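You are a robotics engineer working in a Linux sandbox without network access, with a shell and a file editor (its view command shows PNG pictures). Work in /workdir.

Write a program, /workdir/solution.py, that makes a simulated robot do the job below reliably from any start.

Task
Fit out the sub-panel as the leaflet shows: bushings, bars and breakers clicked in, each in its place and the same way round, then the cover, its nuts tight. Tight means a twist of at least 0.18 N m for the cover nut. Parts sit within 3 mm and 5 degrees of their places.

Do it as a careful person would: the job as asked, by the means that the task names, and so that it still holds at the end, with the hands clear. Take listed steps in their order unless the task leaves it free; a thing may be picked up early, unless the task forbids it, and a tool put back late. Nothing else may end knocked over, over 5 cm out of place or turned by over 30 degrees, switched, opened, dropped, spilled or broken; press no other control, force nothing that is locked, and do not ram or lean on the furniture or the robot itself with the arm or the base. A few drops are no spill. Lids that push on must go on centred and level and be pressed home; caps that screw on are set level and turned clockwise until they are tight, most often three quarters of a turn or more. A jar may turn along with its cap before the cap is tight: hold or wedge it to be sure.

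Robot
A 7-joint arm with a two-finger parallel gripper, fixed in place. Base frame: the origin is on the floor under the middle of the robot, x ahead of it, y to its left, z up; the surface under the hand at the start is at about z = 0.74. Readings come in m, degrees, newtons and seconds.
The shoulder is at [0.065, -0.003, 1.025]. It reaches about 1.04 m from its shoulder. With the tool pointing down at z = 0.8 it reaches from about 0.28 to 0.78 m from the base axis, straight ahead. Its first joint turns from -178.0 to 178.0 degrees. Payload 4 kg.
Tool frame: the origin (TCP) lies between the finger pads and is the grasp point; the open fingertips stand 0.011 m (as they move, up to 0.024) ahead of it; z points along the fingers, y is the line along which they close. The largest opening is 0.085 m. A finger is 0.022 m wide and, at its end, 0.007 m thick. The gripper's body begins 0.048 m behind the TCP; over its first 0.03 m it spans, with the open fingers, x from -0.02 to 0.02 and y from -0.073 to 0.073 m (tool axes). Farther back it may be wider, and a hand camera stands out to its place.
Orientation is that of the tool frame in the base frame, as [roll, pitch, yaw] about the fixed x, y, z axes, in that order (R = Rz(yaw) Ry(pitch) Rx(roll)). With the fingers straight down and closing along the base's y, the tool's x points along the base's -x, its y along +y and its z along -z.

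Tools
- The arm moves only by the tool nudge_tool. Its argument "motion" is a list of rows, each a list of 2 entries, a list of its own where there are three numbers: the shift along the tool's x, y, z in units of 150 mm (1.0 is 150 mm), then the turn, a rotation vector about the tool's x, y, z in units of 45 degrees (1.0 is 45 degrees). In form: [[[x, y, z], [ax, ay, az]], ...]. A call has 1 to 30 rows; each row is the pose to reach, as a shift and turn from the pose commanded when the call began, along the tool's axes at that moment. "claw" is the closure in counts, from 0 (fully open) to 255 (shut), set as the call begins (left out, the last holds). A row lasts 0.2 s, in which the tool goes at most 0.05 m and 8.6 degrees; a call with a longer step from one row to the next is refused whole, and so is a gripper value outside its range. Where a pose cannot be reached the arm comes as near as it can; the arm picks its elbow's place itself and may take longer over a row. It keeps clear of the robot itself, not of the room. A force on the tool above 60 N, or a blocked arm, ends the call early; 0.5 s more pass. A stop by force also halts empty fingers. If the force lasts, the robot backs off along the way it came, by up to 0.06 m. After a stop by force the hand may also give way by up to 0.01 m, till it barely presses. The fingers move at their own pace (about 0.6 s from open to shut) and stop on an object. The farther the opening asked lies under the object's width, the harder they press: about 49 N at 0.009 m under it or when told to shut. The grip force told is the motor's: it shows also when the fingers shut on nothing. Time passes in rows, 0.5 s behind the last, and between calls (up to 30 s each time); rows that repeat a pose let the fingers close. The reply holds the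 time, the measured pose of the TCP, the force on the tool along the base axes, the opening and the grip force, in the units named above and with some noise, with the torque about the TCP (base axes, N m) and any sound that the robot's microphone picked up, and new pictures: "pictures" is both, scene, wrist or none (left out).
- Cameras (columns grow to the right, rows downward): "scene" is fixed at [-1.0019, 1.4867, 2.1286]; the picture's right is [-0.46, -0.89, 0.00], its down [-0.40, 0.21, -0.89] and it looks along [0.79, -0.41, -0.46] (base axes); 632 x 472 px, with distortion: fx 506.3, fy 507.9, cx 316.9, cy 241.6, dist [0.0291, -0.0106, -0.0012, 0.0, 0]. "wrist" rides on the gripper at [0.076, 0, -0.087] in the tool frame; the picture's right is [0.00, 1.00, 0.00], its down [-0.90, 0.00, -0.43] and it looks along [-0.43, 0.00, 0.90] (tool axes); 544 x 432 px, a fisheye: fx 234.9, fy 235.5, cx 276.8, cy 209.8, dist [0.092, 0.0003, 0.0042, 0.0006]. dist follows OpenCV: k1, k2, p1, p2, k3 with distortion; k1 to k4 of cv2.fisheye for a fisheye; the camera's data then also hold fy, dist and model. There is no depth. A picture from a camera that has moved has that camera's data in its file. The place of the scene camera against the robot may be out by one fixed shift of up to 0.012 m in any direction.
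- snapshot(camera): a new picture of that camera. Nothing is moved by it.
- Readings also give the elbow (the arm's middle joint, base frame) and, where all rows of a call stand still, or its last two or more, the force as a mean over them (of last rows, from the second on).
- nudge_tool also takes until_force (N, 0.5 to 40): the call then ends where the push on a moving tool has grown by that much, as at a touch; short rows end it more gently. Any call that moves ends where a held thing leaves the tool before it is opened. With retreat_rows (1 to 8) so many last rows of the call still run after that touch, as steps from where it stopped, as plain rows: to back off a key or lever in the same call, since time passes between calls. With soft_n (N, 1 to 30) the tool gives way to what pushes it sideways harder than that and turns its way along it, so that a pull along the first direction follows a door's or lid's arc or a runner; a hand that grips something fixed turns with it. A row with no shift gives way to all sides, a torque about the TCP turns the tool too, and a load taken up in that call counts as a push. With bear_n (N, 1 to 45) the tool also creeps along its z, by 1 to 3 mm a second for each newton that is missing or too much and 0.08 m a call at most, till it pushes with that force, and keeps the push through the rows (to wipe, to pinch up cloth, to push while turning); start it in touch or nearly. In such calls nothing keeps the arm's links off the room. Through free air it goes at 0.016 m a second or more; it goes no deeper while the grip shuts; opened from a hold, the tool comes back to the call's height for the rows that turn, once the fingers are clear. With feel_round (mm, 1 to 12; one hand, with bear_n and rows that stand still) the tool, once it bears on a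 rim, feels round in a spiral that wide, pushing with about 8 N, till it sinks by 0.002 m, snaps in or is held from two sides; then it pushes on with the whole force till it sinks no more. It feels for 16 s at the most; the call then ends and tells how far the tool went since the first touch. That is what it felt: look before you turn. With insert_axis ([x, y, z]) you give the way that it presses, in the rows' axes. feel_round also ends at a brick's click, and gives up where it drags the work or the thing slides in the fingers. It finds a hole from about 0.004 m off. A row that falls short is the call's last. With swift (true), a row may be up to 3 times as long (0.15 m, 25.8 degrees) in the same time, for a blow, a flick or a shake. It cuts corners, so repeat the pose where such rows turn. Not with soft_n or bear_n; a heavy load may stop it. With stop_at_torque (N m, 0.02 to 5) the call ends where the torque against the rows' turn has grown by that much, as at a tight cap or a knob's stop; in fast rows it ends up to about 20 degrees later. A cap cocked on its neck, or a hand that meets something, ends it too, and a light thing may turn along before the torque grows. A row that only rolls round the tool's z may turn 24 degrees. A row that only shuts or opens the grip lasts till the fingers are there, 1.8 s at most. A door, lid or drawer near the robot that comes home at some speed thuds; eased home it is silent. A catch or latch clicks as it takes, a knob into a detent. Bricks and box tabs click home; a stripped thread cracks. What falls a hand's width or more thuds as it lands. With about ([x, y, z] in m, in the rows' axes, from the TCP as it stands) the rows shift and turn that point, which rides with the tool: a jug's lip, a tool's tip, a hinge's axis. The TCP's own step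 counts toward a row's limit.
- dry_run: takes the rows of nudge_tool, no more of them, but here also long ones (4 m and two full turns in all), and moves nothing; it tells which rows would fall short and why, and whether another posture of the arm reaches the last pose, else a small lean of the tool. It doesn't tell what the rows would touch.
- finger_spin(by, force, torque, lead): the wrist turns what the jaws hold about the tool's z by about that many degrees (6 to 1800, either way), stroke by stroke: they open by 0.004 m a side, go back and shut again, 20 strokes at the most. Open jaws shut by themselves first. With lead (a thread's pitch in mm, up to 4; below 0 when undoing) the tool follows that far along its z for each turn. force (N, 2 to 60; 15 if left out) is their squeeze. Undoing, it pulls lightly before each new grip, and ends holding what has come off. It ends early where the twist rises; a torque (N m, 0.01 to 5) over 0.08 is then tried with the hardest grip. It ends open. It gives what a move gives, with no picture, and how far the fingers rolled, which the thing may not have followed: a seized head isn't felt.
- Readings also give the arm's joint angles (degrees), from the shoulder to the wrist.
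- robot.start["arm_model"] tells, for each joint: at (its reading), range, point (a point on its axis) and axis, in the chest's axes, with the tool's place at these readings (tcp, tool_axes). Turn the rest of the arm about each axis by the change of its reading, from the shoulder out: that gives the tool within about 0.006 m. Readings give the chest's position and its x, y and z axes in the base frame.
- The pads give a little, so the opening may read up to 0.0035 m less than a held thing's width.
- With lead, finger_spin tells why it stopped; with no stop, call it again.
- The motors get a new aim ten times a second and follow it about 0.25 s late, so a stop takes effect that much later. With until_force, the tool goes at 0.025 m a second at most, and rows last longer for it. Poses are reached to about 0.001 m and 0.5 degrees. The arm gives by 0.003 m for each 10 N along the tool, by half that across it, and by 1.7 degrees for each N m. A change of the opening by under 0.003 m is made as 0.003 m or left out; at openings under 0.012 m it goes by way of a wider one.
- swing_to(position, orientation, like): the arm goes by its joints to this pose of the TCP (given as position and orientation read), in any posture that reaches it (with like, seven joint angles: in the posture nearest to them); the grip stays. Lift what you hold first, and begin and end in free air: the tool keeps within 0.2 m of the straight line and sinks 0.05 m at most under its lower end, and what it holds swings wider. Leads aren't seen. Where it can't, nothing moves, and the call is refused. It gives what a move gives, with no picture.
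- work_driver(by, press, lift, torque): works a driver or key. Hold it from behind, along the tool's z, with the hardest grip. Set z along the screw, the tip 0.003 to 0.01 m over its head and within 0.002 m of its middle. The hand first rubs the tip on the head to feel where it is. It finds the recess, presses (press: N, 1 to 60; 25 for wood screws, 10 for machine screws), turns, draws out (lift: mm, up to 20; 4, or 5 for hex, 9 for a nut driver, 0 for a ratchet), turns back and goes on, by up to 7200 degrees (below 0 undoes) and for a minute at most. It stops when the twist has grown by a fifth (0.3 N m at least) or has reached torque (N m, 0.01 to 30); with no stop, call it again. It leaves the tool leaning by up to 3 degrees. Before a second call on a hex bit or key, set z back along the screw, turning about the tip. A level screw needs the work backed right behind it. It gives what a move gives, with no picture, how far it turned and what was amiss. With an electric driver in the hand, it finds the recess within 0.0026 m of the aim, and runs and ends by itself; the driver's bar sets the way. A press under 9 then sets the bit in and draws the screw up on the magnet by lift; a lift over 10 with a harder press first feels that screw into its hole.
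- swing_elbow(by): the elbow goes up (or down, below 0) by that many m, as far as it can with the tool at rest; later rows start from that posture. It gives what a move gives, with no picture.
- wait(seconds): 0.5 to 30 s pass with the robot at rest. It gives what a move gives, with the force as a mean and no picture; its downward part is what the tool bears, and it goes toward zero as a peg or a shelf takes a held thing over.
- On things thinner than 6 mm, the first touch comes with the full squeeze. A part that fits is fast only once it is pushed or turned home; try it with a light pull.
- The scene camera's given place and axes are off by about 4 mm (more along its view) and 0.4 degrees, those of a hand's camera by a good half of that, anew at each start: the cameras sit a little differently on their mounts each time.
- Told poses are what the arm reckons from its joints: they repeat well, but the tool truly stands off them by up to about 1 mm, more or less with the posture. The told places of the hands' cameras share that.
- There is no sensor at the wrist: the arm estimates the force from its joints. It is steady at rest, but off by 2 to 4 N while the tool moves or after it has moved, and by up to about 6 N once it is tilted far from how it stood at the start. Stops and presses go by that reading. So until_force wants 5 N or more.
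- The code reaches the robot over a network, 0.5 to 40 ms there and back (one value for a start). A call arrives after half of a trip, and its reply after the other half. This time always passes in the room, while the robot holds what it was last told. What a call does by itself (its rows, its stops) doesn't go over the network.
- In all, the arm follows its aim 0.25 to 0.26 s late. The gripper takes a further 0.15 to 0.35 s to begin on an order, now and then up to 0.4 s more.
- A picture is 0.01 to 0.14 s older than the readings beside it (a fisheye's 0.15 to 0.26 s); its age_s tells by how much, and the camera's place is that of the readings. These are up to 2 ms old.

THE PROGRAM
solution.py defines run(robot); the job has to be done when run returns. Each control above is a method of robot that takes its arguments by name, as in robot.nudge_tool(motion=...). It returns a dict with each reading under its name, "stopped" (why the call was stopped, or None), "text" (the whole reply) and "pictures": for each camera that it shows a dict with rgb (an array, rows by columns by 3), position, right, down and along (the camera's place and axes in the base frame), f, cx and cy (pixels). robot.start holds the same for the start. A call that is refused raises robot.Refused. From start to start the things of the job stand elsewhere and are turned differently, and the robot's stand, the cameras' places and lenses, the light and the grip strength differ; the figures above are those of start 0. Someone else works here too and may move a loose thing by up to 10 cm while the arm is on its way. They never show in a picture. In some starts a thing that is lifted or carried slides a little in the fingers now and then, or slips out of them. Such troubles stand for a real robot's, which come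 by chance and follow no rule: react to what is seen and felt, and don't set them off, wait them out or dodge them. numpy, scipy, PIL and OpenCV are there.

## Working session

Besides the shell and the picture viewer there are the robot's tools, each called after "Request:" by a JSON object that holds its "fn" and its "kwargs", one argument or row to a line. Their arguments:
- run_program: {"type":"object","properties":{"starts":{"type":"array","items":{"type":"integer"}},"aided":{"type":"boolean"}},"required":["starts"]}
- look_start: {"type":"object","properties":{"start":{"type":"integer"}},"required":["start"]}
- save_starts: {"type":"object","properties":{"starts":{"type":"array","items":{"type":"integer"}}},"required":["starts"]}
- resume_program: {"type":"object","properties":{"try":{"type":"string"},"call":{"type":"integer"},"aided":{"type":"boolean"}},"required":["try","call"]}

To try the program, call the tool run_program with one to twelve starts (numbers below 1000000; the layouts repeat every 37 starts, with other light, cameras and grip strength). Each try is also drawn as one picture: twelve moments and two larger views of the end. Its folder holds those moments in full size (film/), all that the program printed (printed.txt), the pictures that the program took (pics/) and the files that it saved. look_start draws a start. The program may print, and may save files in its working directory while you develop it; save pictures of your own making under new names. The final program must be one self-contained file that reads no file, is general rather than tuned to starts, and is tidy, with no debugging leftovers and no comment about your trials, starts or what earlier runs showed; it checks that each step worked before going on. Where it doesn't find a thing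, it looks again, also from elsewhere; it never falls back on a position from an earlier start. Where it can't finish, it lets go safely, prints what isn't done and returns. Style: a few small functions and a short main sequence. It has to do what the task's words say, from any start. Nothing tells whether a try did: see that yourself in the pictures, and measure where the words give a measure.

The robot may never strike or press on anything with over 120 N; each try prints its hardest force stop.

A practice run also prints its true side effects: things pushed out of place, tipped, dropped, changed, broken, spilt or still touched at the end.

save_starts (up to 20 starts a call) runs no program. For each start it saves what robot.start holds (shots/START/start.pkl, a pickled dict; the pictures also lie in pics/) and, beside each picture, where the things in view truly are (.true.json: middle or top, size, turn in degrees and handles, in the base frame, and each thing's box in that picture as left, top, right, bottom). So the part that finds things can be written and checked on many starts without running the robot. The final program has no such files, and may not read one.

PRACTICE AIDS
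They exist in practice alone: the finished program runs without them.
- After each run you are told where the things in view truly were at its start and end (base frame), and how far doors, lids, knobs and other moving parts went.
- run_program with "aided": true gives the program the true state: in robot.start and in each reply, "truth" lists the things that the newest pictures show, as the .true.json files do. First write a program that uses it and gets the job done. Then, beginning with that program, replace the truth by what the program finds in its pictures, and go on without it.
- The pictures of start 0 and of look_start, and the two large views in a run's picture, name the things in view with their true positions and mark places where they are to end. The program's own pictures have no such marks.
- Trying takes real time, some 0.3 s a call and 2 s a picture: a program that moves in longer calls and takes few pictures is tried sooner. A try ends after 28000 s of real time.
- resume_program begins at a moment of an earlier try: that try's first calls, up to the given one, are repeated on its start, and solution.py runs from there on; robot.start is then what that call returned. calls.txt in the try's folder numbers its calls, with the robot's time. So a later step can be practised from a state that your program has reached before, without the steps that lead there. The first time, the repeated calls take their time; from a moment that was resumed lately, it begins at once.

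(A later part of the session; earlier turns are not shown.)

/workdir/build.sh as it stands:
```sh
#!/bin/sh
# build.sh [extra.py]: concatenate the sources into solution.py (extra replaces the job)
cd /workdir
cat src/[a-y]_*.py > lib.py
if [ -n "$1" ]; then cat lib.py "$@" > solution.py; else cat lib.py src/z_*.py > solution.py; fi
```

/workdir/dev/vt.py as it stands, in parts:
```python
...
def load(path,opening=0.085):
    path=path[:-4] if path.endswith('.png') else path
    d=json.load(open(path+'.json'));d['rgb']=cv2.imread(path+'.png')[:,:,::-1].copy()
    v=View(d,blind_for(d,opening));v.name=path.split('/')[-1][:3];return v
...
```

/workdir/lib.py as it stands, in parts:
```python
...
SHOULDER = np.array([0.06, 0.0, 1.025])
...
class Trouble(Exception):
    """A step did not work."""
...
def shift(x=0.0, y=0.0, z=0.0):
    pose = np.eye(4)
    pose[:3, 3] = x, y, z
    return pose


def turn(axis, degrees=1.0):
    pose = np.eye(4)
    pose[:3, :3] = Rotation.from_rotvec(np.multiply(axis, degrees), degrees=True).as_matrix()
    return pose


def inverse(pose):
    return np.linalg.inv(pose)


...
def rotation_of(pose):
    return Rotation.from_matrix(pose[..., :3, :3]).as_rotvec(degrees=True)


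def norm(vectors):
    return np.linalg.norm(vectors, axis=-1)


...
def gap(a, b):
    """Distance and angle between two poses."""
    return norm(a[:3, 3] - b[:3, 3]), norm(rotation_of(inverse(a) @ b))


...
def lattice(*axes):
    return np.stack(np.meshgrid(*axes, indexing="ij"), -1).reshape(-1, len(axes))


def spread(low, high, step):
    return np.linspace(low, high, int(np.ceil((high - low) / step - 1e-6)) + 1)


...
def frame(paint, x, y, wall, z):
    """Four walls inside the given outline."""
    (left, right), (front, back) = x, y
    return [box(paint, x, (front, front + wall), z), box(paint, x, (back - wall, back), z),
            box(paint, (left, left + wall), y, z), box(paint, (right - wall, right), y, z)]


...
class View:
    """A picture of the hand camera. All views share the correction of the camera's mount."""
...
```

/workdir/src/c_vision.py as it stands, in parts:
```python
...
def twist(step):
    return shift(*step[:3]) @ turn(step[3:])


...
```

```bash
cd /workdir && cat > src/e_arm.py <<'EOF'

# ---------------------------------------------------------------- arm and hand

UPPER_ARM, FOREARM, HAND = 0.4208, 0.3143, 0.3095
FULL_REACH = 0.722
OPEN = 0.085
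DOWN = turn(Y, 180)
CAMERA = shift(0.076, 0, -0.087) @ turn(Y, -25.5) @ turn(Z, 90)


def wrist_of(tools):
    return tools[..., :3, 3] - HAND * tools[..., :3, 2] - SHOULDER


def joints_for(tools):
    """Joint angles for many tool poses, with the elbow up."""
    wrist = wrist_of(tools)
    span = norm(wrist)
    elbow = np.arccos(np.clip((span ** 2 - UPPER_ARM ** 2 - FOREARM ** 2) / (2 * UPPER_ARM * FOREARM), -1, 1))
    swing = np.arctan2(wrist[:, 1], wrist[:, 0])
    lift = np.arccos(wrist[:, 2] / span) - np.arctan2(FOREARM * np.sin(elbow), UPPER_ARM + FOREARM * np.cos(elbow))
    hand = Rotation.from_euler("ZY", np.c_[swing, lift + elbow]).inv().as_matrix() @ tools[:, :3, :3] * (-1, -1, 1)
    return np.degrees(np.c_[swing, lift, 0 * lift, elbow, -np.arctan2(hand[:, 1, 2], hand[:, 0, 2]),
                            np.arccos(np.clip(hand[:, 2, 2], -1, 1)), -np.arctan2(hand[:, 2, 1], -hand[:, 2, 0])])


def tool_for(joints):
    swing, lift, _, elbow, roll, bend, spin = joints
    return (shift(*SHOULDER) @ turn(Z, swing) @ turn(Y, lift) @ shift(z=UPPER_ARM) @ turn(Y, elbow) @ shift(z=FOREARM)
            @ turn(Z, -roll) @ turn(Y, bend) @ shift(z=HAND) @ turn(Z, 180 - spin))


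def reachable(tools):
    swing, _, _, elbow, roll, bend, spin = joints_for(tools).T
    return ((norm(wrist_of(tools)) < FULL_REACH) & (abs(swing) < 150) & (elbow < 138) & (abs(roll) < 110)
            & (bend > 14) & (bend < 112) & (abs(spin) < 158))


def tip_depth(opening):
    """How far the fingertips stand ahead of the tool's origin."""
    return np.sqrt(0.0575 ** 2 - (opening / 2 - 0.0057) ** 2) - 0.0332


def hand_blocks(opening):
    """The corners of convex blocks that enclose pads, fingers, palm, camera and wrist, in the tool frame."""
    half, tip = opening / 2, tip_depth(opening)
    rings = [(0.011, half, half + 0.0075, tip), (0.011, half, half + 0.009, tip - 0.018),
             (0.0135, half, half + 0.016, tip - 0.0375), (0.0195, half, half + 0.031, tip - 0.045),
             (0.0195, 0.005, 0.062 + half * 0.3, -0.068), (0.0195, 0.005, 0.062 + half * 0.3, -0.095)]
    rings = [lattice((-x, x), (inner, outer), [z]) for x, inner, outer, z in rings]
    blocks = [np.vstack(pair) * (1, side, 1) for pair in itertools.pairwise(rings) for side in (-1, 1)]
    return blocks + [lattice((-0.032, 0.032), (-0.042, 0.042), (-0.063, -0.14)),
                     lattice((0.03, 0.095), (-0.025, 0.025), (-0.08, -0.13)),
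                     lattice((-0.045, 0.045), (-0.045, 0.045), (-0.125, -0.36))]


def between(start, end, step=0.045, angle=8.0):
    """Poses on the straight way from one pose to another, without the first."""
    distance, degrees = gap(start, end)
    shares = spread(0, 1, 1 / max(distance / step, degrees / angle, 1))[1:]
    rotation = rotation_of(inverse(start) @ end)
    return [shift(*(s * (end - start)[:3, 3])) @ start @ turn(rotation, s) for s in shares]


def by_joints(start, end):
    """Poses on the way that the joints take from one pose to another."""
    first, last = joints_for(np.array([start, end]))
    for count in itertools.count(1):
        poses = [tool_for(first + (last - first) * k / count) for k in range(count + 1)]
        if all(d < 0.045 and a < 8 for d, a in itertools.starmap(gap, itertools.pairwise(poses))):
            return poses[1:]


class Arm:
    """The robot with its last reading."""

    def __init__(self, robot):
        self.robot, self.reading = robot, robot.start

    @property
    def pose(self):
        pose = shift(*self.reading["position"])
        pose[:3, :3] = Rotation.from_euler("xyz", self.reading["orientation"], degrees=True).as_matrix()
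        return pose

    @property
    def opening(self):
        return self.reading["width"]

    def send(self, poses, **options):
        steps = inverse(self.pose) @ np.array(poses)
        rows = np.stack([steps[:, :3, 3] / 0.15, rotation_of(steps) / 45], 1)
        self.reading = self.robot.nudge_tool(motion=rows.tolist(), **options)

    def follow(self, poses, **options):
        """Go through poses in free air."""
        for first in range(0, len(poses), 28):
            stretch = poses[first:first + 28]
            self.send(between(self.pose, stretch[0]) + stretch[1:], **options)
            distance, degrees = gap(self.pose, stretch[-1])
            if self.reading["stopped"] or distance > 0.006 or degrees > 3:
                raise Trouble(f"the arm fell short ({self.reading['stopped']})")

    def move(self, pose, step=0.045, **options):
        self.follow(between(self.pose, pose, step), **options)

    def swing(self, pose):
        """Go to a pose with the elbow up."""
        self.reading = self.robot.swing_to(
            position=pose[:3, 3].tolist(), like=joints_for(pose[None])[0].tolist(),
            orientation=Rotation.from_matrix(pose[:3, :3]).as_euler("xyz", degrees=True).tolist())

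    def grip(self, opening):
        self.send([self.pose], claw=int(np.clip(255 * (1 - opening / OPEN), 0, 255)))
EOF
cat > dev/exlib.py <<'EOF'

import pickle
def say(a,tag):
    r=a.reading;print(tag,'t',r['t'],'p',np.round(np.array(r['position'])*1000,1),'F',r['force'],'M',r['torque'],'w',r['width'],r['grasp_force'],'|',r['stopped'],'|',{k:v for k,v in r.items() if k not in('t','position','orientation','force','torque','width','grasp_force','stopped','text','pictures','joint angles','elbow','chest position','chest axes','truth')})
def up(T,z):
    T=T.copy();T[2,3]=max(T[2,3],z);return T
def hop(a,T,z=0.93,**kw):
    A=up(a.pose,z);B=up(T,z);a.follow(between(a.pose,A)+by_joints(A,B)+between(B,T),**kw)
def pic(a): a.send([a.pose],pictures='wrist')
def best(*Ts): return min(Ts,key=lambda T:abs(joints_for(T[None])[0,6]))
def flat(P): return shift(*P[:3,3])@turn(Z,np.degrees(np.arctan2(P[1,0],P[0,0])))
EOF
cat > dev/ex5.py <<'EOF'
def run(robot):
    a=Arm(robot);can=np.load('/workdir/tmp/can6.npy')
    a.move(up(a.pose,1.05));a.swing(shift(.45,-.15,1.0)@turn(Z,150)@DOWN);print(a.reading['text'])
    def job(name,P,G,w,goal,off=(0,0)):
        Gs=[G,G@turn(Z,180)];G=min(Gs,key=lambda g:abs(joints_for(np.array([P@g,goal@g]))[:,6]).max())
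        a.grip(w+.014);say(a,'pre')
        hop(a,shift(z=.03)@P@G);print(gap(a.pose,shift(z=.03)@P@G),a.reading['joint angles'],joints_for(a.pose[None]).round());a.move(P@G,.015);print(gap(a.pose,P@G))
        a.grip(0);say(a,'grip '+name);a.move(shift(z=.04)@a.pose);say(a,'lift');pic(a)
        T=shift(off[0]/1000,off[1]/1000)@goal@G
        hop(a,shift(z=.016)@T);print(gap(a.pose,shift(z=.016)@T));pic(a);say(a,'hover')
        a.send(between(a.pose,shift(z=-.004)@T,.002),until_force=8);say(a,'touch');print('   err',((a.pose@inverse(G))[:3,3]-goal[:3,3]).round(4)*1000);print(a.reading['text'])
        for f in (15,30,45):
            a.send([a.pose]*8,bear_n=f);say(a,'bear%d'%f);print('   err',((a.pose@inverse(G))[:3,3]-goal[:3,3]).round(4)*1000)
            if 'click' in a.reading['text']: print(a.reading['text']);break
        pic(a);a.grip(w+.008);say(a,'open');a.move(shift(z=.06)@a.pose);pic(a)
    job('bushing',shift(.4124,-.3053,.746)@turn(Z,10),shift(z=.018+.0239)@DOWN,.024,can@shift(0,-.077,.012)@turn(Z,90))
    job('bar',shift(.48028,-.30368,.746)@turn(Z,-89.95),shift(z=.008+.0243)@DOWN,.012,can@shift(.048,.068,.030))
    job('double',shift(.5083,-.2035,.7465)@turn(Z,-90),shift(z=.0555+.0222)@DOWN,.042,can@shift(-.0762,0,.012))
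    job('light',shift(.5082,-.1275,.7465)@turn(Z,-90),shift(z=.0555+.0222)@DOWN,.042,can@shift(-.0381,0,.012),off=(0,1.5))
EOF
./build.sh dev/exlib.py dev/ex5.py; python -c "
from lib import *
import pickle
d=pickle.load(open('shots/24/start.pkl','rb'))
class R: start=d
a=Arm(R);print(joints_for(a.pose[None]),gap(tool_for(joints_for(a.pose[None])[0]),a.pose),gap(a.pose@CAMERA,View(d['pictures']['wrist']).told))"
```

```text
[[5.51643949e+01 1.61278753e+01 0.00000000e+00 8.68790342e+01
  8.49348033e-16 7.69930905e+01 1.24835605e+02]] (np.float64(2.2887833992611187e-16), np.float64(7.26235440283082e-15)) (np.float64(0.0010049875621120116), np.float64(0.13051235704310107))
```

Request:
{"fn": "run_program", "kwargs": {
  "starts": [1]
}}

```text
start 1: the program crashed; ended at 34 s after 17 calls; force stops 0; side effects: none; picture: runs/010_start1/film.png
truly, at the start (base frame, m): sub-panel can middle [0.608, 0.07, 0.781], turned -80.0 degrees; panel cover middle [0.557, 0.466, 0.769], turned 32.0 degrees; double breaker middle [0.508, -0.203, 0.787], turned -90.0 degrees; lighting breaker middle [0.617, -0.299, 0.787], turned -137.0 degrees; cover nut middle [0.395, 0.458, 0.753], turned -80.0 degrees; arc fault breaker middle [0.615, -0.121, 0.787], turned -90.0 degrees; outlet breaker middle [0.634, -0.395, 0.756], turned -90.0 degrees; lighting breaker middle [0.508, -0.127, 0.787], turned -90.0 degrees; cable bushing middle [0.412, -0.305, 0.764], turned -90.0 degrees; outlet breaker middle [0.615, -0.173, 0.787], turned -90.0 degrees; arc fault breaker middle [0.71, -0.232, 0.756], turned 0.0 degrees; ground bar middle [0.48, -0.303, 0.756], turned -90.0 degrees; neutral bar middle [0.436, -0.238, 0.752], turned 67.0 degrees; cable bushing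 middle [0.529, -0.394, 0.753], turned 129.0 degrees; cable bushing middle [0.388, -0.251, 0.759], turned -8.0 degrees; cover nut middle [0.413, 0.352, 0.753], turned -135.0 degrees
truly, at the end (base frame, m): sub-panel can middle [0.608, 0.07, 0.781], turned -80.0 degrees; panel cover middle [0.557, 0.466, 0.769], turned 32.0 degrees; double breaker middle [0.508, -0.203, 0.787], turned -90.0 degrees; lighting breaker middle [0.617, -0.299, 0.787], turned -137.0 degrees; cover nut middle [0.395, 0.458, 0.753], turned -80.0 degrees; arc fault breaker middle [0.615, -0.121, 0.787], turned -90.0 degrees; outlet breaker middle [0.634, -0.395, 0.756], turned -90.0 degrees; lighting breaker middle [0.508, -0.127, 0.787], turned -90.0 degrees; cable bushing middle [0.532, 0.057, 0.771], turned -96.0 degrees; outlet breaker middle [0.615, -0.173, 0.787], turned -90.0 degrees; arc fault breaker middle [0.71, -0.232, 0.756], turned 0.0 degrees; ground bar middle [0.48, -0.303, 0.756], turned -90.0 degrees; neutral bar middle [0.436, -0.238, 0.752], turned 67.0 degrees; cable bushing middle [0.529, -0.394, 0.753], turned 129.0 degrees; cable bushing middle [0.388, -0.251, 0.759], turned -8.0 degrees; cover nut middle [0.413, 0.352, 0.753], turned -135.0 degrees
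ool got"}
   err [0.4 0.2 2.4]
t: 24.4
position: [0.5326, 0.0564, 0.7963]
orientation: [-179.9, 0.1, 10.2]
force: [-1.4, 1.2, 1.8]
torque: [-0.02, -0.16, -0.12]
width: 0.0238
grasp_force: 40.7
joint angles: [2.4, 40.7, -6.4, 99.0, 6.3, 40.7, -1.8]
elbow: [0.334, 0.006, 1.3439]
joints allow a turn about the tool's z of: [230.0, -220.0]
chest position: [0.0, 0.0, 1.0245]
chest axes: [[1.0, 0.0, 0.0], [0.0, 1.0, 0.0], [0.0, 0.0, 1.0]]
stopped in row 10: the force on the tool changed by as much as was asked; the commanded pose now lies on the row's line, as far along as the tool got
bear15 t 26.5 p [532.9  56.7 796.1] F [-4.9, 0.9, 14.9] M [0.0, -0.05, -0.08] w 0.0238 40.7 | None | {'mean force': [-4.69, 0.84, 13.76], "joints allow a turn about the tool's z of": [230.0, -220.0]}
   err [0.8 0.5 2.2]
bear30 t 28.6 p [532.7  56.6 793.7] F [-9.4, 0.4, 30.1] M [0.09, -0.04, -0.01] w 0.023 40.9 | None | {'mean force': [-8.81, 0.68, 27.45], "joints allow a turn about the tool's z of": [230.0, -220.0], 'heard': 'snap'}
   err [ 0.7  0.4 -0.2]
bear45 t 30.8 p [533.8  56.9 789.7] F [-13.0, -1.0, 45.9] M [-0.1, 0.1, -0.05] w 0.0226 40.4 | None | {'mean force': [-12.05, -0.69, 42.21], "joints allow a turn about the tool's z of": [230.0, -220.0]}
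   err [ 1.8  0.7 -4.2]
open t 33.5 p [533.6  56.9 789.6] F [-0.4, -0.6, 0.7] M [0.08, -0.13, -0.09] w 0.032 0.0 | None | {'mean force': [-0.63, -0.61, 1.11], "joints allow a turn about the tool's z of": [230.0, -220.0]}
Traceback (most recent call last):
  File "solution.py", line 590, in run
    job('bushing',shift(.4124,-.3053,.746)@turn(Z,10),shift(z=.018+.0239)@DOWN,.024,can@shift(0,-.077,.012)@turn(Z,90))
    ~~~^^^^^^^^^^^^^^^^^^^^^^^^^^^^^^^^^^^^^^^^^^^^^^^^^^^^^^^^^^^^^^^^^^^^^^^^^^^^^^^^^^^^^^^^^^^^^^^^^^^^^^^^^^^^^^^^
  File "solution.py", line 589, in job
    pic(a);a.grip(w+.008);say(a,'open');a.move(shift(z=.06)@a.pose);pic(a)
                                        ~~~~~~^^^^^^^^^^^^^^^^^^^^^
  File "solution.py", line 554, in move
    self.follow(between(self.pose, pose, step), **options)
    ~~~~~~~~~~~^^^^^^^^^^^^^^^^^^^^^^^^^^^^^^^^^^^^^^^^^^^
  File "solution.py", line 551, in follow
    raise Trouble(f"the arm fell short ({self.reading['stopped']})")
<run_path>.Trouble: the arm fell short (None)
```

```bash
cd /workdir && cat > dev/ex5.py <<'EOF'
def run(robot):
    a=Arm(robot);can=np.load('/workdir/tmp/can6.npy')
    a.move(up(a.pose,1.05));a.swing(shift(.45,-.15,1.0)@turn(Z,150)@DOWN)
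    def e(T): return ((a.pose-T)[:3,3]*1000).round(1),rotation_of(a.pose@inverse(T)).round(1)
    def job(name,P,G,w,goal,off=(0,0)):
        Gs=[G,G@turn(Z,180)];G=min(Gs,key=lambda g:abs(joints_for(np.array([P@g,goal@g]))[:,6]).max())
        a.grip(w+.014)
        hop(a,shift(z=.03)@P@G);a.move(P@G,.015);print(name,*e(P@G))
        for k in range(3): a.move(P@G);print('  corr',*e(P@G))
        held=inverse(P)@a.pose
        a.grip(0);say(a,'grip '+name);a.move(shift(z=.04)@a.pose);pic(a)
        T=shift(off[0]/1000,off[1]/1000)@goal@held
        hop(a,shift(z=.013)@T);print(*e(shift(z=.013)@T))
        for k in range(3): a.move(shift(z=.013)@T);print('  corr',*e(shift(z=.013)@T))
        pic(a);say(a,'hover')
        a.send(between(a.pose,shift(z=-.004)@T,.002),until_force=8);say(a,'touch');print('   err',*e(goal@held))
        for f in (15,22,30,38):
            a.send([a.pose]*8,bear_n=f);say(a,'bear%d'%f);print('   err',*e(goal@held))
            if 'heard' in a.reading: break
        pic(a);a.grip(w+.008);say(a,'open');T=shift(z=.06)@a.pose;a.send(between(a.pose,T));print(*e(T));say(a,'up');pic(a)
    job('bushing',shift(.4124,-.3053,.746)@turn(Z,10),shift(z=.018+.0239)@DOWN,.024,can@shift(0,-.077,.012)@turn(Z,90))
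    job('bar',shift(.48028,-.30368,.746)@turn(Z,-89.95),shift(z=.008+.0243)@DOWN,.012,can@shift(.048,.068,.030))
    job('double',shift(.5083,-.2035,.7465)@turn(Z,-90),shift(z=.0555+.0222)@DOWN,.042,can@shift(-.0762,0,.012))
    job('light',shift(.5082,-.1275,.7465)@turn(Z,-90),shift(z=.0555+.0222)@DOWN,.042,can@shift(-.0381,0,.012),off=(0,1.5))
EOF
sed -i "s/'joint angles','elbow',/'joint angles','elbow',\"joints allow a turn about the tool's z of\",/; s/'|',r\['stopped'\],'|',{k:v for k,v in r.items() if k not in/'|',(r['stopped'] or '')[:40],'|',{k:v for k,v in r.items() if 'stopped' not in k and k not in/" dev/exlib.py; ./build.sh dev/exlib.py dev/ex5.py
```

```text
(no output)
```

Request:
{"fn": "run_program", "kwargs": {
  "starts": [1]
}}

```text
start 1: the program crashed; ended at 114 s after 79 calls; force stops 1, the hardest at 73 N; side effects: sub breaker4 is still touched; picture: runs/011_start1/film.png
truly, at the start (base frame, m): sub-panel can middle [0.608, 0.07, 0.781], turned -80.0 degrees; panel cover middle [0.557, 0.466, 0.769], turned 32.0 degrees; double breaker middle [0.508, -0.203, 0.787], turned -90.0 degrees; lighting breaker middle [0.617, -0.299, 0.787], turned -137.0 degrees; cover nut middle [0.395, 0.458, 0.753], turned -80.0 degrees; arc fault breaker middle [0.615, -0.121, 0.787], turned -90.0 degrees; outlet breaker middle [0.634, -0.395, 0.756], turned -90.0 degrees; lighting breaker middle [0.508, -0.127, 0.787], turned -90.0 degrees; cable bushing middle [0.412, -0.305, 0.764], turned -90.0 degrees; outlet breaker middle [0.615, -0.173, 0.787], turned -90.0 degrees; arc fault breaker middle [0.71, -0.232, 0.756], turned 0.0 degrees; ground bar middle [0.48, -0.303, 0.756], turned -90.0 degrees; neutral bar middle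 [0.436, -0.238, 0.752], turned 67.0 degrees; cable bushing middle [0.529, -0.394, 0.753], turned 129.0 degrees; cable bushing middle [0.388, -0.251, 0.759], turned -8.0 degrees; cover nut middle [0.413, 0.352, 0.753], turned -135.0 degrees
truly, at the end (base frame, m): sub-panel can middle [0.608, 0.07, 0.781], turned -80.0 degrees; panel cover middle [0.557, 0.466, 0.769], turned 32.0 degrees; double breaker middle [0.595, 0.145, 0.793], turned -80.0 degrees; lighting breaker middle [0.617, -0.299, 0.787], turned -137.0 degrees; cover nut middle [0.395, 0.458, 0.753], turned -80.0 degrees; arc fault breaker middle [0.615, -0.121, 0.787], turned -90.0 degrees; outlet breaker middle [0.634, -0.395, 0.756], turned -90.0 degrees; lighting breaker middle [0.604, 0.111, 0.853], turned -80.0 degrees; cable bushing middle [0.532, 0.057, 0.771], turned -90.0 degrees; outlet breaker middle [0.615, -0.173, 0.787], turned -90.0 degrees; arc fault breaker middle [0.71, -0.232, 0.756], turned 0.0 degrees; ground bar middle [0.681, 0.034, 0.781], turned -80.0 degrees; neutral bar middle [0.436, -0.238, 0.752], turned 67.0 degrees; cable bushing middle [0.529, -0.394, 0.753], turned 129.0 degrees; cable bushing middle [0.388, -0.251, 0.759], turned -8.0 degrees; cover nut middle [0.413, 0.352, 0.753], turned -135.0 degrees
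   err [-0.1  0.   2.3] [-0.1  0.2 -0.1]
bear15 t 90.4 p [595.  144.6 832. ] F [-4.8, -2.9, 14.0] M [0.32, 0.14, 0.02] w 0.0421 40.3 |  | {'mean force': [-4.23, -2.63, 11.81]}
   err [0.  0.1 2.1] [-0.1  0.2 -0. ]
bear22 t 92.5 p [595.1 144.7 831.9] F [-6.8, -3.4, 20.4] M [0.28, 0.28, 0.06] w 0.0421 41.2 |  | {'mean force': [-6.66, -3.3, 19.47]}
   err [0.1 0.2 2. ] [-0.   0.2  0.1]
bear30 t 94.6 p [595.3 144.7 831.9] F [-9.1, -3.9, 26.8] M [0.23, 0.42, 0.08] w 0.0421 41.3 |  | {'mean force': [-9.13, -3.95, 27.03]}
   err [0.3 0.2 2. ] [-0.1  0.3  0.2]
bear38 t 96.8 p [594.5 144.7 830.3] F [-15.4, -4.1, 37.3] M [0.19, 0.22, 0.07] w 0.0421 40.7 |  | {'mean force': [-13.76, -4.1, 35.12], 'heard': 'snap'}
   err [-0.5  0.2  0.4] [-0.   0.1  0.1]
open t 99.8 p [594.4 144.7 830.4] F [-0.7, -0.8, 1.9] M [0.24, -0.09, -0.03] w 0.0503 0.2 |  | {'mean force': [-0.67, -0.71, 1.7]}
[  0.6  -0.5 -20.8] [ 0.  -0.1  0. ]
up t 100.7 p [595.  144.2 869.6] F [-0.5, -1.0, -0.5] M [0.16, -0.1, -0.07] w 0.0503 0.1 |  | {}
light [-0.4  0.7 -0.6] [ 0.1  0.1 -0.4]
  corr [ 0.6  0.2 -0.3] [-0.1 -0.4  0.1]
  corr [-0.6  0.3  0.6] [-0.1  0.4 -0. ]
  corr [ 1.  -0.4  0.3] [-0.3 -0.1  0.1]
grip light t 109.6 p [ 509.  -127.9  824.1] F [-0.3, -0.1, 0.6] M [-0.14, -0.06, -0.13] w 0.0421 40.5 |  | {'mean force': [-0.32, -0.3, 0.6]}
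Traceback (most recent call last):
  File "solution.py", line 598, in run
    job('light',shift(.5082,-.1275,.7465)@turn(Z,-90),shift(z=.0555+.0222)@DOWN,.042,can@shift(-.0381,0,.012),off=(0,1.5))
    ~~~^^^^^^^^^^^^^^^^^^^^^^^^^^^^^^^^^^^^^^^^^^^^^^^^^^^^^^^^^^^^^^^^^^^^^^^^^^^^^^^^^^^^^^^^^^^^^^^^^^^^^^^^^^^^^^^^^^^
  File "solution.py", line 587, in job
    hop(a,shift(z=.013)@T);print(*e(shift(z=.013)@T))
    ~~~^^^^^^^^^^^^^^^^^^^
  File "solution.py", line 571, in hop
    A=up(a.pose,z);B=up(T,z);a.follow(between(a.pose,A)+by_joints(A,B)+between(B,T),**kw)
                             ~~~~~~~~^^^^^^^^^^^^^^^^^^^^^^^^^^^^^^^^^^^^^^^^^^^^^^^^^^^^
  File "solution.py", line 551, in follow
    raise Trouble(f"the arm fell short ({self.reading['stopped']})")
<run_path>.Trouble: the arm fell short (stopped in row 11: the force on the tool passed its limit at 73 N (the readings are from after the stop); the commanded pose is now the measured one)
```

```bash
cd /workdir && cat runs/011_start1/printed.txt | head -c 5500
```

```text
bushing [-0.1 -0.2  0.7] [-0.1  0.2  0. ]
  corr [-0.3 -0.5 -0.2] [ 0.3 -0.   0. ]
  corr [ 0.   0.9 -0.4] [-0.3 -0.4 -0. ]
  corr [ 0.2 -0.2  1. ] [-0.1  0.1  0. ]
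grip bushing t 18.0 p [ 412.5 -305.7  789. ] F [-0.5, -0.3, 0.8] M [-0.03, 0.07, -0.21] w 0.0238 41.2 |  | {'mean force': [-0.53, -0.46, 0.84]}
[ 1.  -0.6 -0.4] [ 0.2  0.  -0.1]
  corr [-0.2 -0.3 -0.1] [ 0.2  0.1 -0.2]
  corr [-0.1 -0.4  0. ] [-0.6 -0.2  0.3]
  corr [ 0.5  1.1 -0.1] [ 0.2  0.1 -0.1]
hover t 25.9 p [532.7  56.9 807.7] F [-1.0, 0.3, -0.4] M [0.01, -0.16, -0.08] w 0.0238 40.5 |  | {'mean force': [-1.0, 0.27, -0.56]}
touch t 28.2 p [532.6  56.3 797.3] F [-2.1, 0.9, 1.4] M [0.02, -0.23, -0.04] w 0.0238 40.9 | stopped in row 9: the force on the tool  | {}
   err [0.3 0.2 2.4] [ 0.2  0.1 -0.2]
bear15 t 30.4 p [532.7  56.5 797.1] F [-5.7, -0.5, 15.4] M [0.17, -0.12, -0.06] w 0.0238 40.5 |  | {'mean force': [-5.49, -0.19, 14.06]}
   err [0.4 0.4 2.2] [ 0.2 -0.1  0.4]
bear22 t 32.5 p [531.9  56.5 796. ] F [-9.1, -0.8, 23.2] M [0.19, 0.0, -0.1] w 0.0238 41.0 |  | {'mean force': [-8.05, -0.89, 21.1], 'heard': 'snap'}
   err [-0.4  0.4  1.1] [ 0.2 -0.1  0.5]
open t 34.6 p [531.9  56.5 795.9] F [-1.2, -0.5, 1.2] M [0.21, -0.21, -0.12] w 0.0324 0.2 |  | {'mean force': [-1.29, -0.44, 1.38]}
[  1.2  -0.2 -10.2] [ 0.  -0.1 -0. ]
up t 35.5 p [533.1  56.3 845.7] F [-0.4, 0.8, -0.7] M [-0.06, -0.01, -0.05] w 0.0324 0.0 |  | {}
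bar [0.1 1.1 0.3] [-0.2 -0.1 -0.2]
  corr [-0.2  0.2  0.4] [ 0.3 -0.3  0.3]
  corr [-0.4  0.2 -0.6] [ 0.   0.4 -0.2]
  corr [ 0.5 -0.2  0.1] [-0.2 -0.1  0.4]
grip bar t 45.8 p [ 480.9 -303.9  778.6] F [0.3, -0.6, 0.5] M [-0.04, 0.11, 0.01] w 0.0121 41.1 |  | {'mean force': [0.08, -0.3, 0.44]}
[ 1.5 -1.   1.2] [ 0.2 -0.2 -0.1]
  corr [-0.6  0.7  0. ] [-0.2  0.2 -0.1]
  corr [-0.3 -0.6 -0.3] [ 0.2  0.  -0.1]
  corr [ 0.3  0.6 -0.7] [0.1 0.  0. ]
hover t 54.1 p [684.   34.6 814.8] F [-0.6, -0.9, -0.9] M [0.11, -0.17, -0.06] w 0.0121 41.2 |  | {'mean force': [-0.55, -0.87, -0.93]}
touch t 56.2 p [684.7  34.7 808.5] F [-1.7, 0.4, 0.1] M [0.05, -0.16, 0.0] w 0.0121 40.9 | stopped in row 8: the force on the tool  | {}
   err [0.9 0.6 6.1] [-0.   0.  -0.1]
bear15 t 58.4 p [685.3  34.4 808.5] F [-4.9, 0.5, 14.1] M [-0.03, 0.06, -0.05] w 0.0121 41.0 |  | {'mean force': [-4.51, 0.57, 12.05]}
   err [1.5 0.3 6.1] [ 0.1 -0.4 -0.1]
bear22 t 60.5 p [685.3  34.4 808.5] F [-7.4, 0.6, 20.0] M [-0.16, 0.09, -0.1] w 0.0121 40.9 |  | {'mean force': [-7.41, 0.43, 19.83]}
   err [1.5 0.3 6.1] [ 0.1 -0.4 -0.1]
bear30 t 62.6 p [685.3  34.3 808.5] F [-11.3, 0.0, 28.7] M [-0.04, 0.19, -0.06] w 0.0121 40.8 |  | {'mean force': [-10.9, 0.22, 27.73]}
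   err [1.5 0.2 6.1] [ 0.1 -0.5 -0.1]
bear38 t 64.8 p [685.4  34.3 808.4] F [-15.0, 0.0, 37.5] M [-0.06, 0.3, -0.07] w 0.0121 40.4 |  | {'mean force': [-14.49, 0.05, 36.0]}
   err [1.6 0.2 6. ] [ 0.2 -0.6  0. ]
open t 67.2 p [685.8  34.  807.2] F [-0.9, 0.0, 0.6] M [-0.02, -0.09, 0.07] w 0.0203 0.1 |  | {'mean force': [-0.94, -0.46, 0.95]}
[ -0.9   0.5 -24.8] [-0.2  0.6 -0. ]
up t 68.2 p [684.9  34.5 842.4] F [0.6, 0.5, 0.1] M [-0.1, 0.08, -0.08] w 0.0203 0.1 |  | {}
double [0. 1. 0.] [ 0.   0.1 -0.2]
  corr [-0.5  0.   0.1] [ 0.  -0.   0.3]
  corr [ 0.4 -0.3  0.2] [ 0.  -0.  -0.2]
  corr [ 0.3 -0.3  0.2] [ 0.  -0.  -0.2]
grip double t 78.0 p [ 508.3 -203.6  824.6] F [0.0, -0.1, 3.0] M [0.01, -0.02, -0.13] w 0.0421 41.3 |  | {'mean force': [-0.06, -0.35, 1.82]}
[0.4 0.1 0.3] [ 0.2 -0.2 -0.1]
  corr [ 0.6 -0.1 -0.7] [-0.3  0.  -0.1]
  corr [-0.6  0.   0.9] [ 0.2 -0.2  0.5]
  corr [-0.3  0.1 -1.3] [-0.3  0.  -0.1]
hover t 85.7 p [594.7 144.6 842. ] F [0.6, -0.4, -1.9] M [0.05, 0.1, -0.18] w 0.0421 41.2 |  | {'mean force': [0.64, -0.53, -1.66]}
touch t 88.2 p [594.9 144.5 832.2] F [-0.4, -1.6, -0.7] M [0.34, -0.08, -0.02] w 0.0421 41.0 | stopped in row 9: the force on the tool  | {}
   err [-0.1  0.   2.3] [-0.1  0.2 -0.1]
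bear15 t 90.4 p [595.  144.6 832. ] F [-4.8, -2.9, 14.0] M [0.32, 0.14, 0.02] w 0.0421 40.3 |  | {'mean force': [-4.23, -2.63, 11.81]}
   err [0.  0.1 2.1] [-0.1  0.2 -0. ]
bear22 t 92.5 p [595.1 144.7 831.9] F [-6.8, -3.4, 20.4] M [0.28, 0.28, 0.06] w 0.0421 41.2 |  | {'mean force': [-6.66, -3.3, 19.47]}
   err [0.1 0.2 2. ] [-0.   0.2  0.1]
bear30 t 94.6 p [595.3 144.7 831.9] F [-9.1, -3.9, 26.8] M [0.23, 0.42, 0.08] w 0.0421 41.3 |  | {'mean force': [-9.13, -3.95, 27.03]}
   err [0.3 0.2 2. ] [-0.1  0.3  0.2]
bear38 t 96.8 p [594.5 144.7 830.3] F [-15.4, -4.1, 37.3] M [0.19, 0.22, 0.07] w 0.0421 40.7 |  | {'mean force': [-13.76, -4.1, 35.12], 'heard': 'snap'}
   err [-0.5  0.2  0.4] [-0.   0.1  0.1]
open t 99.8 p [594.4 144.7 830.4] F [-0.7, -0.8, 1.9] M [0.24, -0.09, -0.03] w 0.0503 0.2 |  | {'mean force': [-0.67, -0.71, 1.7]}
[  0.6  -0.5 -20.8] [ 0.  -0.1  0. ]
up t 100.7 p [595.  144.2 869.6] F [-0.5, -1.0, -0.5] M [0.16, -0.1, -0.07] w 0.0503 0.1 |  | {}
light [-0.4  0.7 -0.6] [ 0.1  0.1 -0.4]
  corr [ 0.6  0.2 -0.3] [-0.1 -0.4  0.1]
  corr [-0.6  0.3  0.6] [-0.1  0.4 -0. ]
  corr [ 1.  -0.4  0.3] [-0.3 -0.1  0.1]
grip light t 109.6 p [ 509.  -127.9  824.1] F [-0.3, -0.1, 0.6] M [-0.14, -0.06, -0.13] w 0.0421 40.5 |  | {'mean force': [-0.32, -0.3, 0.6]}
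Traceback (most recent call last):
  File "solution.py", line 598, in run
    job('light',shift(.5082,-.1275,.746
```

```bash
cd /workdir
python - <<'EOF'
s=open('/workdir/src/e_arm.py').read()
a=s.index('class Arm:')
s=s[:a]+'''class Arm:
    """The robot with its last reading and an estimate of the pose that it was last told to take."""

    def __init__(self, robot):
        self.robot, self.reading = robot, robot.start
        self.aim, self.trust = self.pose, 0

    @property
    def pose(self):
        pose = shift(*self.reading["position"])
        pose[:3, :3] = Rotation.from_euler("xyz", self.reading["orientation"], degrees=True).as_matrix()
        return pose

    @property
    def opening(self):
        return self.reading["width"]

    def send(self, poses, **options):
        steps = inverse(self.aim) @ np.array(poses)
        rows = np.stack([steps[:, :3, 3] / 0.15, rotation_of(steps) / 45], 1)
        self.reading = self.robot.nudge_tool(motion=rows.tolist(), **options)
        if self.reading["stopped"] or "bear_n" in options or gap(self.pose, poses[-1])[0] > 0.0025:
            self.aim, self.trust = self.pose, 0
        elif abs(rows).max() > 1e-6:
            miss = inverse(poses[-1]) @ self.pose
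            self.trust = min(self.trust + 1, 5)
            self.aim = poses[-1] @ twist(np.r_[miss[:3, 3], rotation_of(miss)] / self.trust)

    def stay(self, rows=1, **options):
        self.send([self.aim] * rows, **options)

    def follow(self, poses, **options):
        """Go through poses in free air."""
        for first in range(0, len(poses), 28):
            stretch = poses[first:first + 28]
            self.send(between(self.aim, stretch[0]) + stretch[1:], **options)
            distance, degrees = gap(self.pose, stretch[-1])
            if self.reading["stopped"] or distance > 0.006 or degrees > 3:
                raise Trouble(f"the arm fell short ({self.reading['stopped']})")

    def move(self, pose, step=0.045, **options):
        self.follow(between(self.aim, pose, step), **options)

    def swing(self, pose):
        """Go to a pose with the elbow up."""
        self.reading = self.robot.swing_to(
            position=pose[:3, 3].tolist(), like=joints_for(pose[None])[0].tolist(),
            orientation=Rotation.from_matrix(pose[:3, :3]).as_euler("xyz", degrees=True).tolist())
        self.aim, self.trust = self.pose, 1

    def grip(self, opening):
        self.stay(claw=int(np.clip(255 * (1 - opening / OPEN), 0, 255)))
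'''
open('/workdir/src/e_arm.py','w').write(s)
EOF
sed -i "s/def pic(a): .*/def pic(a): a.stay(pictures='wrist')/" dev/exlib.py
cat >> dev/exlib.py <<'EOF'
def tail(a): print('     >>',[l for l in a.reading['text'].split('\n') if not l.startswith(('t:','position','orientation','force','torque','width','grasp_f','joint','elbow','chest','mean f'))])
def err(a,T): return '%s %s'%(((a.pose-T)[:3,3]*1000).round(1),rotation_of(a.pose@inverse(T)).round(1))
def lift(a,h):
    T=shift(z=h)@a.pose;a.send(between(a.aim,T));print('   lift',err(a,T))
EOF
cat > dev/ex5.py <<'EOF'
def run(robot):
    a=Arm(robot);can=np.load('/workdir/tmp/can6.npy')
    a.move(up(a.pose,1.05));a.swing(shift(.45,-.15,1.0)@turn(Z,150)@DOWN)
    def take(name,P,G,w,goal):
        Gs=[G,G@turn(Z,180)];G=min(Gs,key=lambda g:abs(joints_for(np.array([P@g,goal@g]))[:,6]).max())
        a.grip(w+.014)
        hop(a,shift(z=.03)@P@G);a.move(P@G,.015);print(name,err(a,P@G))
        held=inverse(P)@a.pose;held[:3,3]-=held[:3,1]*(held[:3,1]@(held-G)[:3,3])
        a.grip(0);say(a,'grip '+name);a.move(shift(z=.04)@a.aim);pic(a);say(a,'lifted')
        return held
    def job(name,P,G,w,goal,off=(0,0),side=0):
        held=take(name,P,G,w,goal)
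        T=goal@shift(off[0]/1000,off[1]/1000)@held
        hop(a,shift(z=.013)@goal@shift(side/1000)@held);a.move(shift(z=.013)@T)
        pic(a);print('hover',err(a,goal@held))
        a.stay(4,bear_n=40,feel_round=3);say(a,'feel');print('   err',err(a,goal@held));tail(a)
        a.stay(8,bear_n=2);say(a,'ease');print('   err',err(a,goal@held));tail(a)
        pic(a);a.grip(w+.008);lift(a,.06);pic(a)
    job('bar',shift(.48028,-.30368,.746)@turn(Z,-89.95),shift(z=.008+.0243)@DOWN,.012,can@shift(.048,.068,.030),off=(1.5,1.5))
    job('double',shift(.5083,-.2035,.7465)@turn(Z,-90),shift(z=.0555+.0222)@DOWN,.042,can@shift(-.0762,0,.012))
    job('light',shift(.5082,-.1275,.7465)@turn(Z,-90),shift(z=.0555+.0222)@DOWN,.042,can@shift(-.0381,0,.012),off=(1.5,1.5),side=3)
    goal=can@shift(z=.07)
    held=take('cover',shift(.5567,.4663,.758)@turn(Z,32.4),shift(0,-.045,.0035+.0243)@DOWN,.008,goal)
    hop(a,shift(z=.03)@goal@held);pic(a);say(a,'hover')
    a.stay(4,bear_n=10,feel_round=4);say(a,'feel');print('   err',err(a,goal@held));tail(a);pic(a)
    a.stay(8,bear_n=2);a.grip(.02);lift(a,.08);pic(a)
    goal=can@shift(-.108,-.093,.072)
    held=take('nut',shift(.4134,.3518,.746)@turn(Z,10),shift(z=.004+.0239)@DOWN,.025,goal)
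    hop(a,shift(z=.016)@goal@held);pic(a);say(a,'hover')
    a.stay(4,bear_n=6,feel_round=3);say(a,'feel');print('   err',err(a,goal@held));tail(a);pic(a)
    a.stay(8,bear_n=2);say(a,'ease');print('   err',err(a,goal@held))
    for k in range(4):
        a.reading=robot.finger_spin(by=720,torque=.3,lead=1);a.aim=a.pose;say(a,'spin');print('   err',err(a,goal@held));tail(a);pic(a)
    lift(a,.08);pic(a)
EOF
./build.sh dev/exlib.py dev/ex5.py
```

```text
(no output)
```

Request:
{"fn": "run_program", "kwargs": {
  "starts": [1]
}}

```text
start 1: the program ran to its end; ended at 235 s after 82 calls; force stops 0; side effects: none; picture: runs/012_start1/film.png
truly, at the start (base frame, m): sub-panel can middle [0.608, 0.07, 0.781], turned -80.0 degrees; panel cover middle [0.557, 0.466, 0.769], turned 32.0 degrees; double breaker middle [0.508, -0.203, 0.787], turned -90.0 degrees; lighting breaker middle [0.617, -0.299, 0.787], turned -137.0 degrees; cover nut middle [0.395, 0.458, 0.753], turned -80.0 degrees; arc fault breaker middle [0.615, -0.121, 0.787], turned -90.0 degrees; outlet breaker middle [0.634, -0.395, 0.756], turned -90.0 degrees; lighting breaker middle [0.508, -0.127, 0.787], turned -90.0 degrees; cable bushing middle [0.412, -0.305, 0.764], turned -90.0 degrees; outlet breaker middle [0.615, -0.173, 0.787], turned -90.0 degrees; arc fault breaker middle [0.71, -0.232, 0.756], turned 0.0 degrees; ground bar middle [0.48, -0.303, 0.756], turned -90.0 degrees; neutral bar middle [0.436, -0.238, 0.752], turned 67.0 degrees; cable bushing middle [0.529, -0.394, 0.753], turned 129.0 degrees; cable bushing middle [0.388, -0.251, 0.759], turned -8.0 degrees; cover nut middle [0.413, 0.352, 0.753], turned -135.0 degrees
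truly, at the end (base frame, m): sub-panel can middle [0.598, 0.069, 0.781], turned -82.0 degrees; panel cover middle [0.596, 0.07, 0.821], turned -82.0 degrees; double breaker middle [0.586, 0.145, 0.794], turned -81.0 degrees; lighting breaker middle [0.617, -0.299, 0.787], turned -137.0 degrees; cover nut middle [0.395, 0.458, 0.753], turned -80.0 degrees; arc fault breaker middle [0.615, -0.121, 0.787], turned -90.0 degrees; outlet breaker middle [0.634, -0.395, 0.756], turned -90.0 degrees; lighting breaker middle [0.592, 0.107, 0.793], turned -82.0 degrees; cable bushing middle [0.412, -0.305, 0.764], turned -90.0 degrees; outlet breaker middle [0.615, -0.173, 0.787], turned -90.0 degrees; arc fault breaker middle [0.71, -0.232, 0.756], turned 0.0 degrees; ground bar middle [0.524, -0.312, 0.756], turned -96.0 degrees; neutral bar middle [0.436, -0.238, 0.752], turned 67.0 degrees; cable bushing middle [0.529, -0.394, 0.753], turned 129.0 degrees; cable bushing middle [0.388, -0.251, 0.759], turned -8.0 degrees; cover nut middle [0.484, 0.15, 0.822], turned 149.0 degrees
l went since the first touch': [-0.0104, -0.0002, -0.0012]}
   err [-10.   -0.2  -0.5] [ 0.3 -0.7 -1.7]
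     >> ['the tool went since the first touch: [-0.0104, -0.0002, -0.0012]']
   lift [-1.9  3.1  0.8] [ 0.3  0.3 -0.5]
nut [ 0.3 -0.3 -0.9] [ 0.1  0.3 -0.1]
grip nut t 142.9 p [413.7 351.3 774.1] F [-1.0, -0.3, 0.8] M [0.11, -0.15, 0.02] w 0.0261 41.0 |  | {'mean force': [-1.12, -0.18, 0.8]}
lifted t 144.5 p [413.3 351.3 813.7] F [-0.1, -0.3, -0.2] M [-0.06, -0.17, -0.12] w 0.0261 41.0 |  | {'mean force': [-0.16, -0.26, -0.17]}
hover t 149.2 p [497.8 159.3 854.5] F [-0.5, -0.2, 0.5] M [-0.07, -0.07, -0.11] w 0.0261 41.0 |  | {'mean force': [-0.49, -0.13, 0.36]}
feel t 166.5 p [503.7 155.5 846.7] F [5.2, -2.8, 4.5] M [-0.08, 0.12, -0.06] w 0.0257 41.0 |  | {'mean force': [0.1, -0.53, 6.03], 'the tool went since the first touch': [0.006, -0.0038, -0.0043]}
   err [ 6.1 -4.1  7.7] [-0.1  0.1  0.9]
     >> ['the tool went since the first touch: [0.006, -0.0038, -0.0043]']
ease t 169.4 p [500.  157.8 846.7] F [1.5, -1.4, 0.4] M [0.04, 0.17, -0.11] w 0.0257 40.4 |  | {'mean force': [2.7, -1.55, 2.27]}
   err [ 2.4 -1.8  7.7] [-0.1  0.5  1.1]
spin t 203.9 p [496.8 155.2 856.6] F [0.0, -0.9, 2.0] M [0.04, 0.02, -0.09] w 0.0 30.9 | the grip shut on nothing | {'mean force': [-0.01, -0.82, 2.74], 'fingers rolled': 290.0, 'strokes': 3}
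   err [-0.8 -4.4 17.6] [ 0.2  0.  70.8]
     >> ['fingers rolled: 290.0', 'strokes: 3', 'stopped: the grip shut on nothing']
spin t 226.7 p [495.9 154.4 857. ] F [1.1, -1.5, 0.2] M [0.16, 0.1, -0.14] w 0.0 33.5 | the grip shut on nothing | {'mean force': [1.03, -1.05, 1.37], 'fingers rolled': 180.0, 'strokes': 2}
   err [-1.7 -5.2 18. ] [-0.2 -0.2 70.9]
     >> ['fingers rolled: 180.0', 'strokes: 2', 'stopped: the grip shut on nothing']
spin t 229.5 p [495.9 154.4 857.1] F [1.1, -1.7, 0.3] M [0.16, 0.1, -0.15] w 0.0 32.4 | the jaws are shut, and hold nothing | {'mean force': [1.1, -1.55, 0.29], 'fingers rolled': 0.0, 'strokes': 0}
   err [-1.7 -5.2 18.1] [-0.2 -0.2 70.9]
     >> ['fingers rolled: 0.0', 'strokes: 0', 'stopped: the jaws are shut, and hold nothing']
spin t 232.2 p [496.  154.4 857.1] F [1.0, -1.5, 0.2] M [0.14, 0.09, -0.16] w 0.0 32.8 | the jaws are shut, and hold nothing | {'mean force': [1.12, -1.51, 0.32], 'fingers rolled': 0.0, 'strokes': 0}
   err [-1.6 -5.2 18.1] [-0.2 -0.2 70.9]
     >> ['fingers rolled: 0.0', 'strokes: 0', 'stopped: the jaws are shut, and hold nothing']
   lift [-0.1  0.4  0.1] [-0.  -0.1 -0.1]
```

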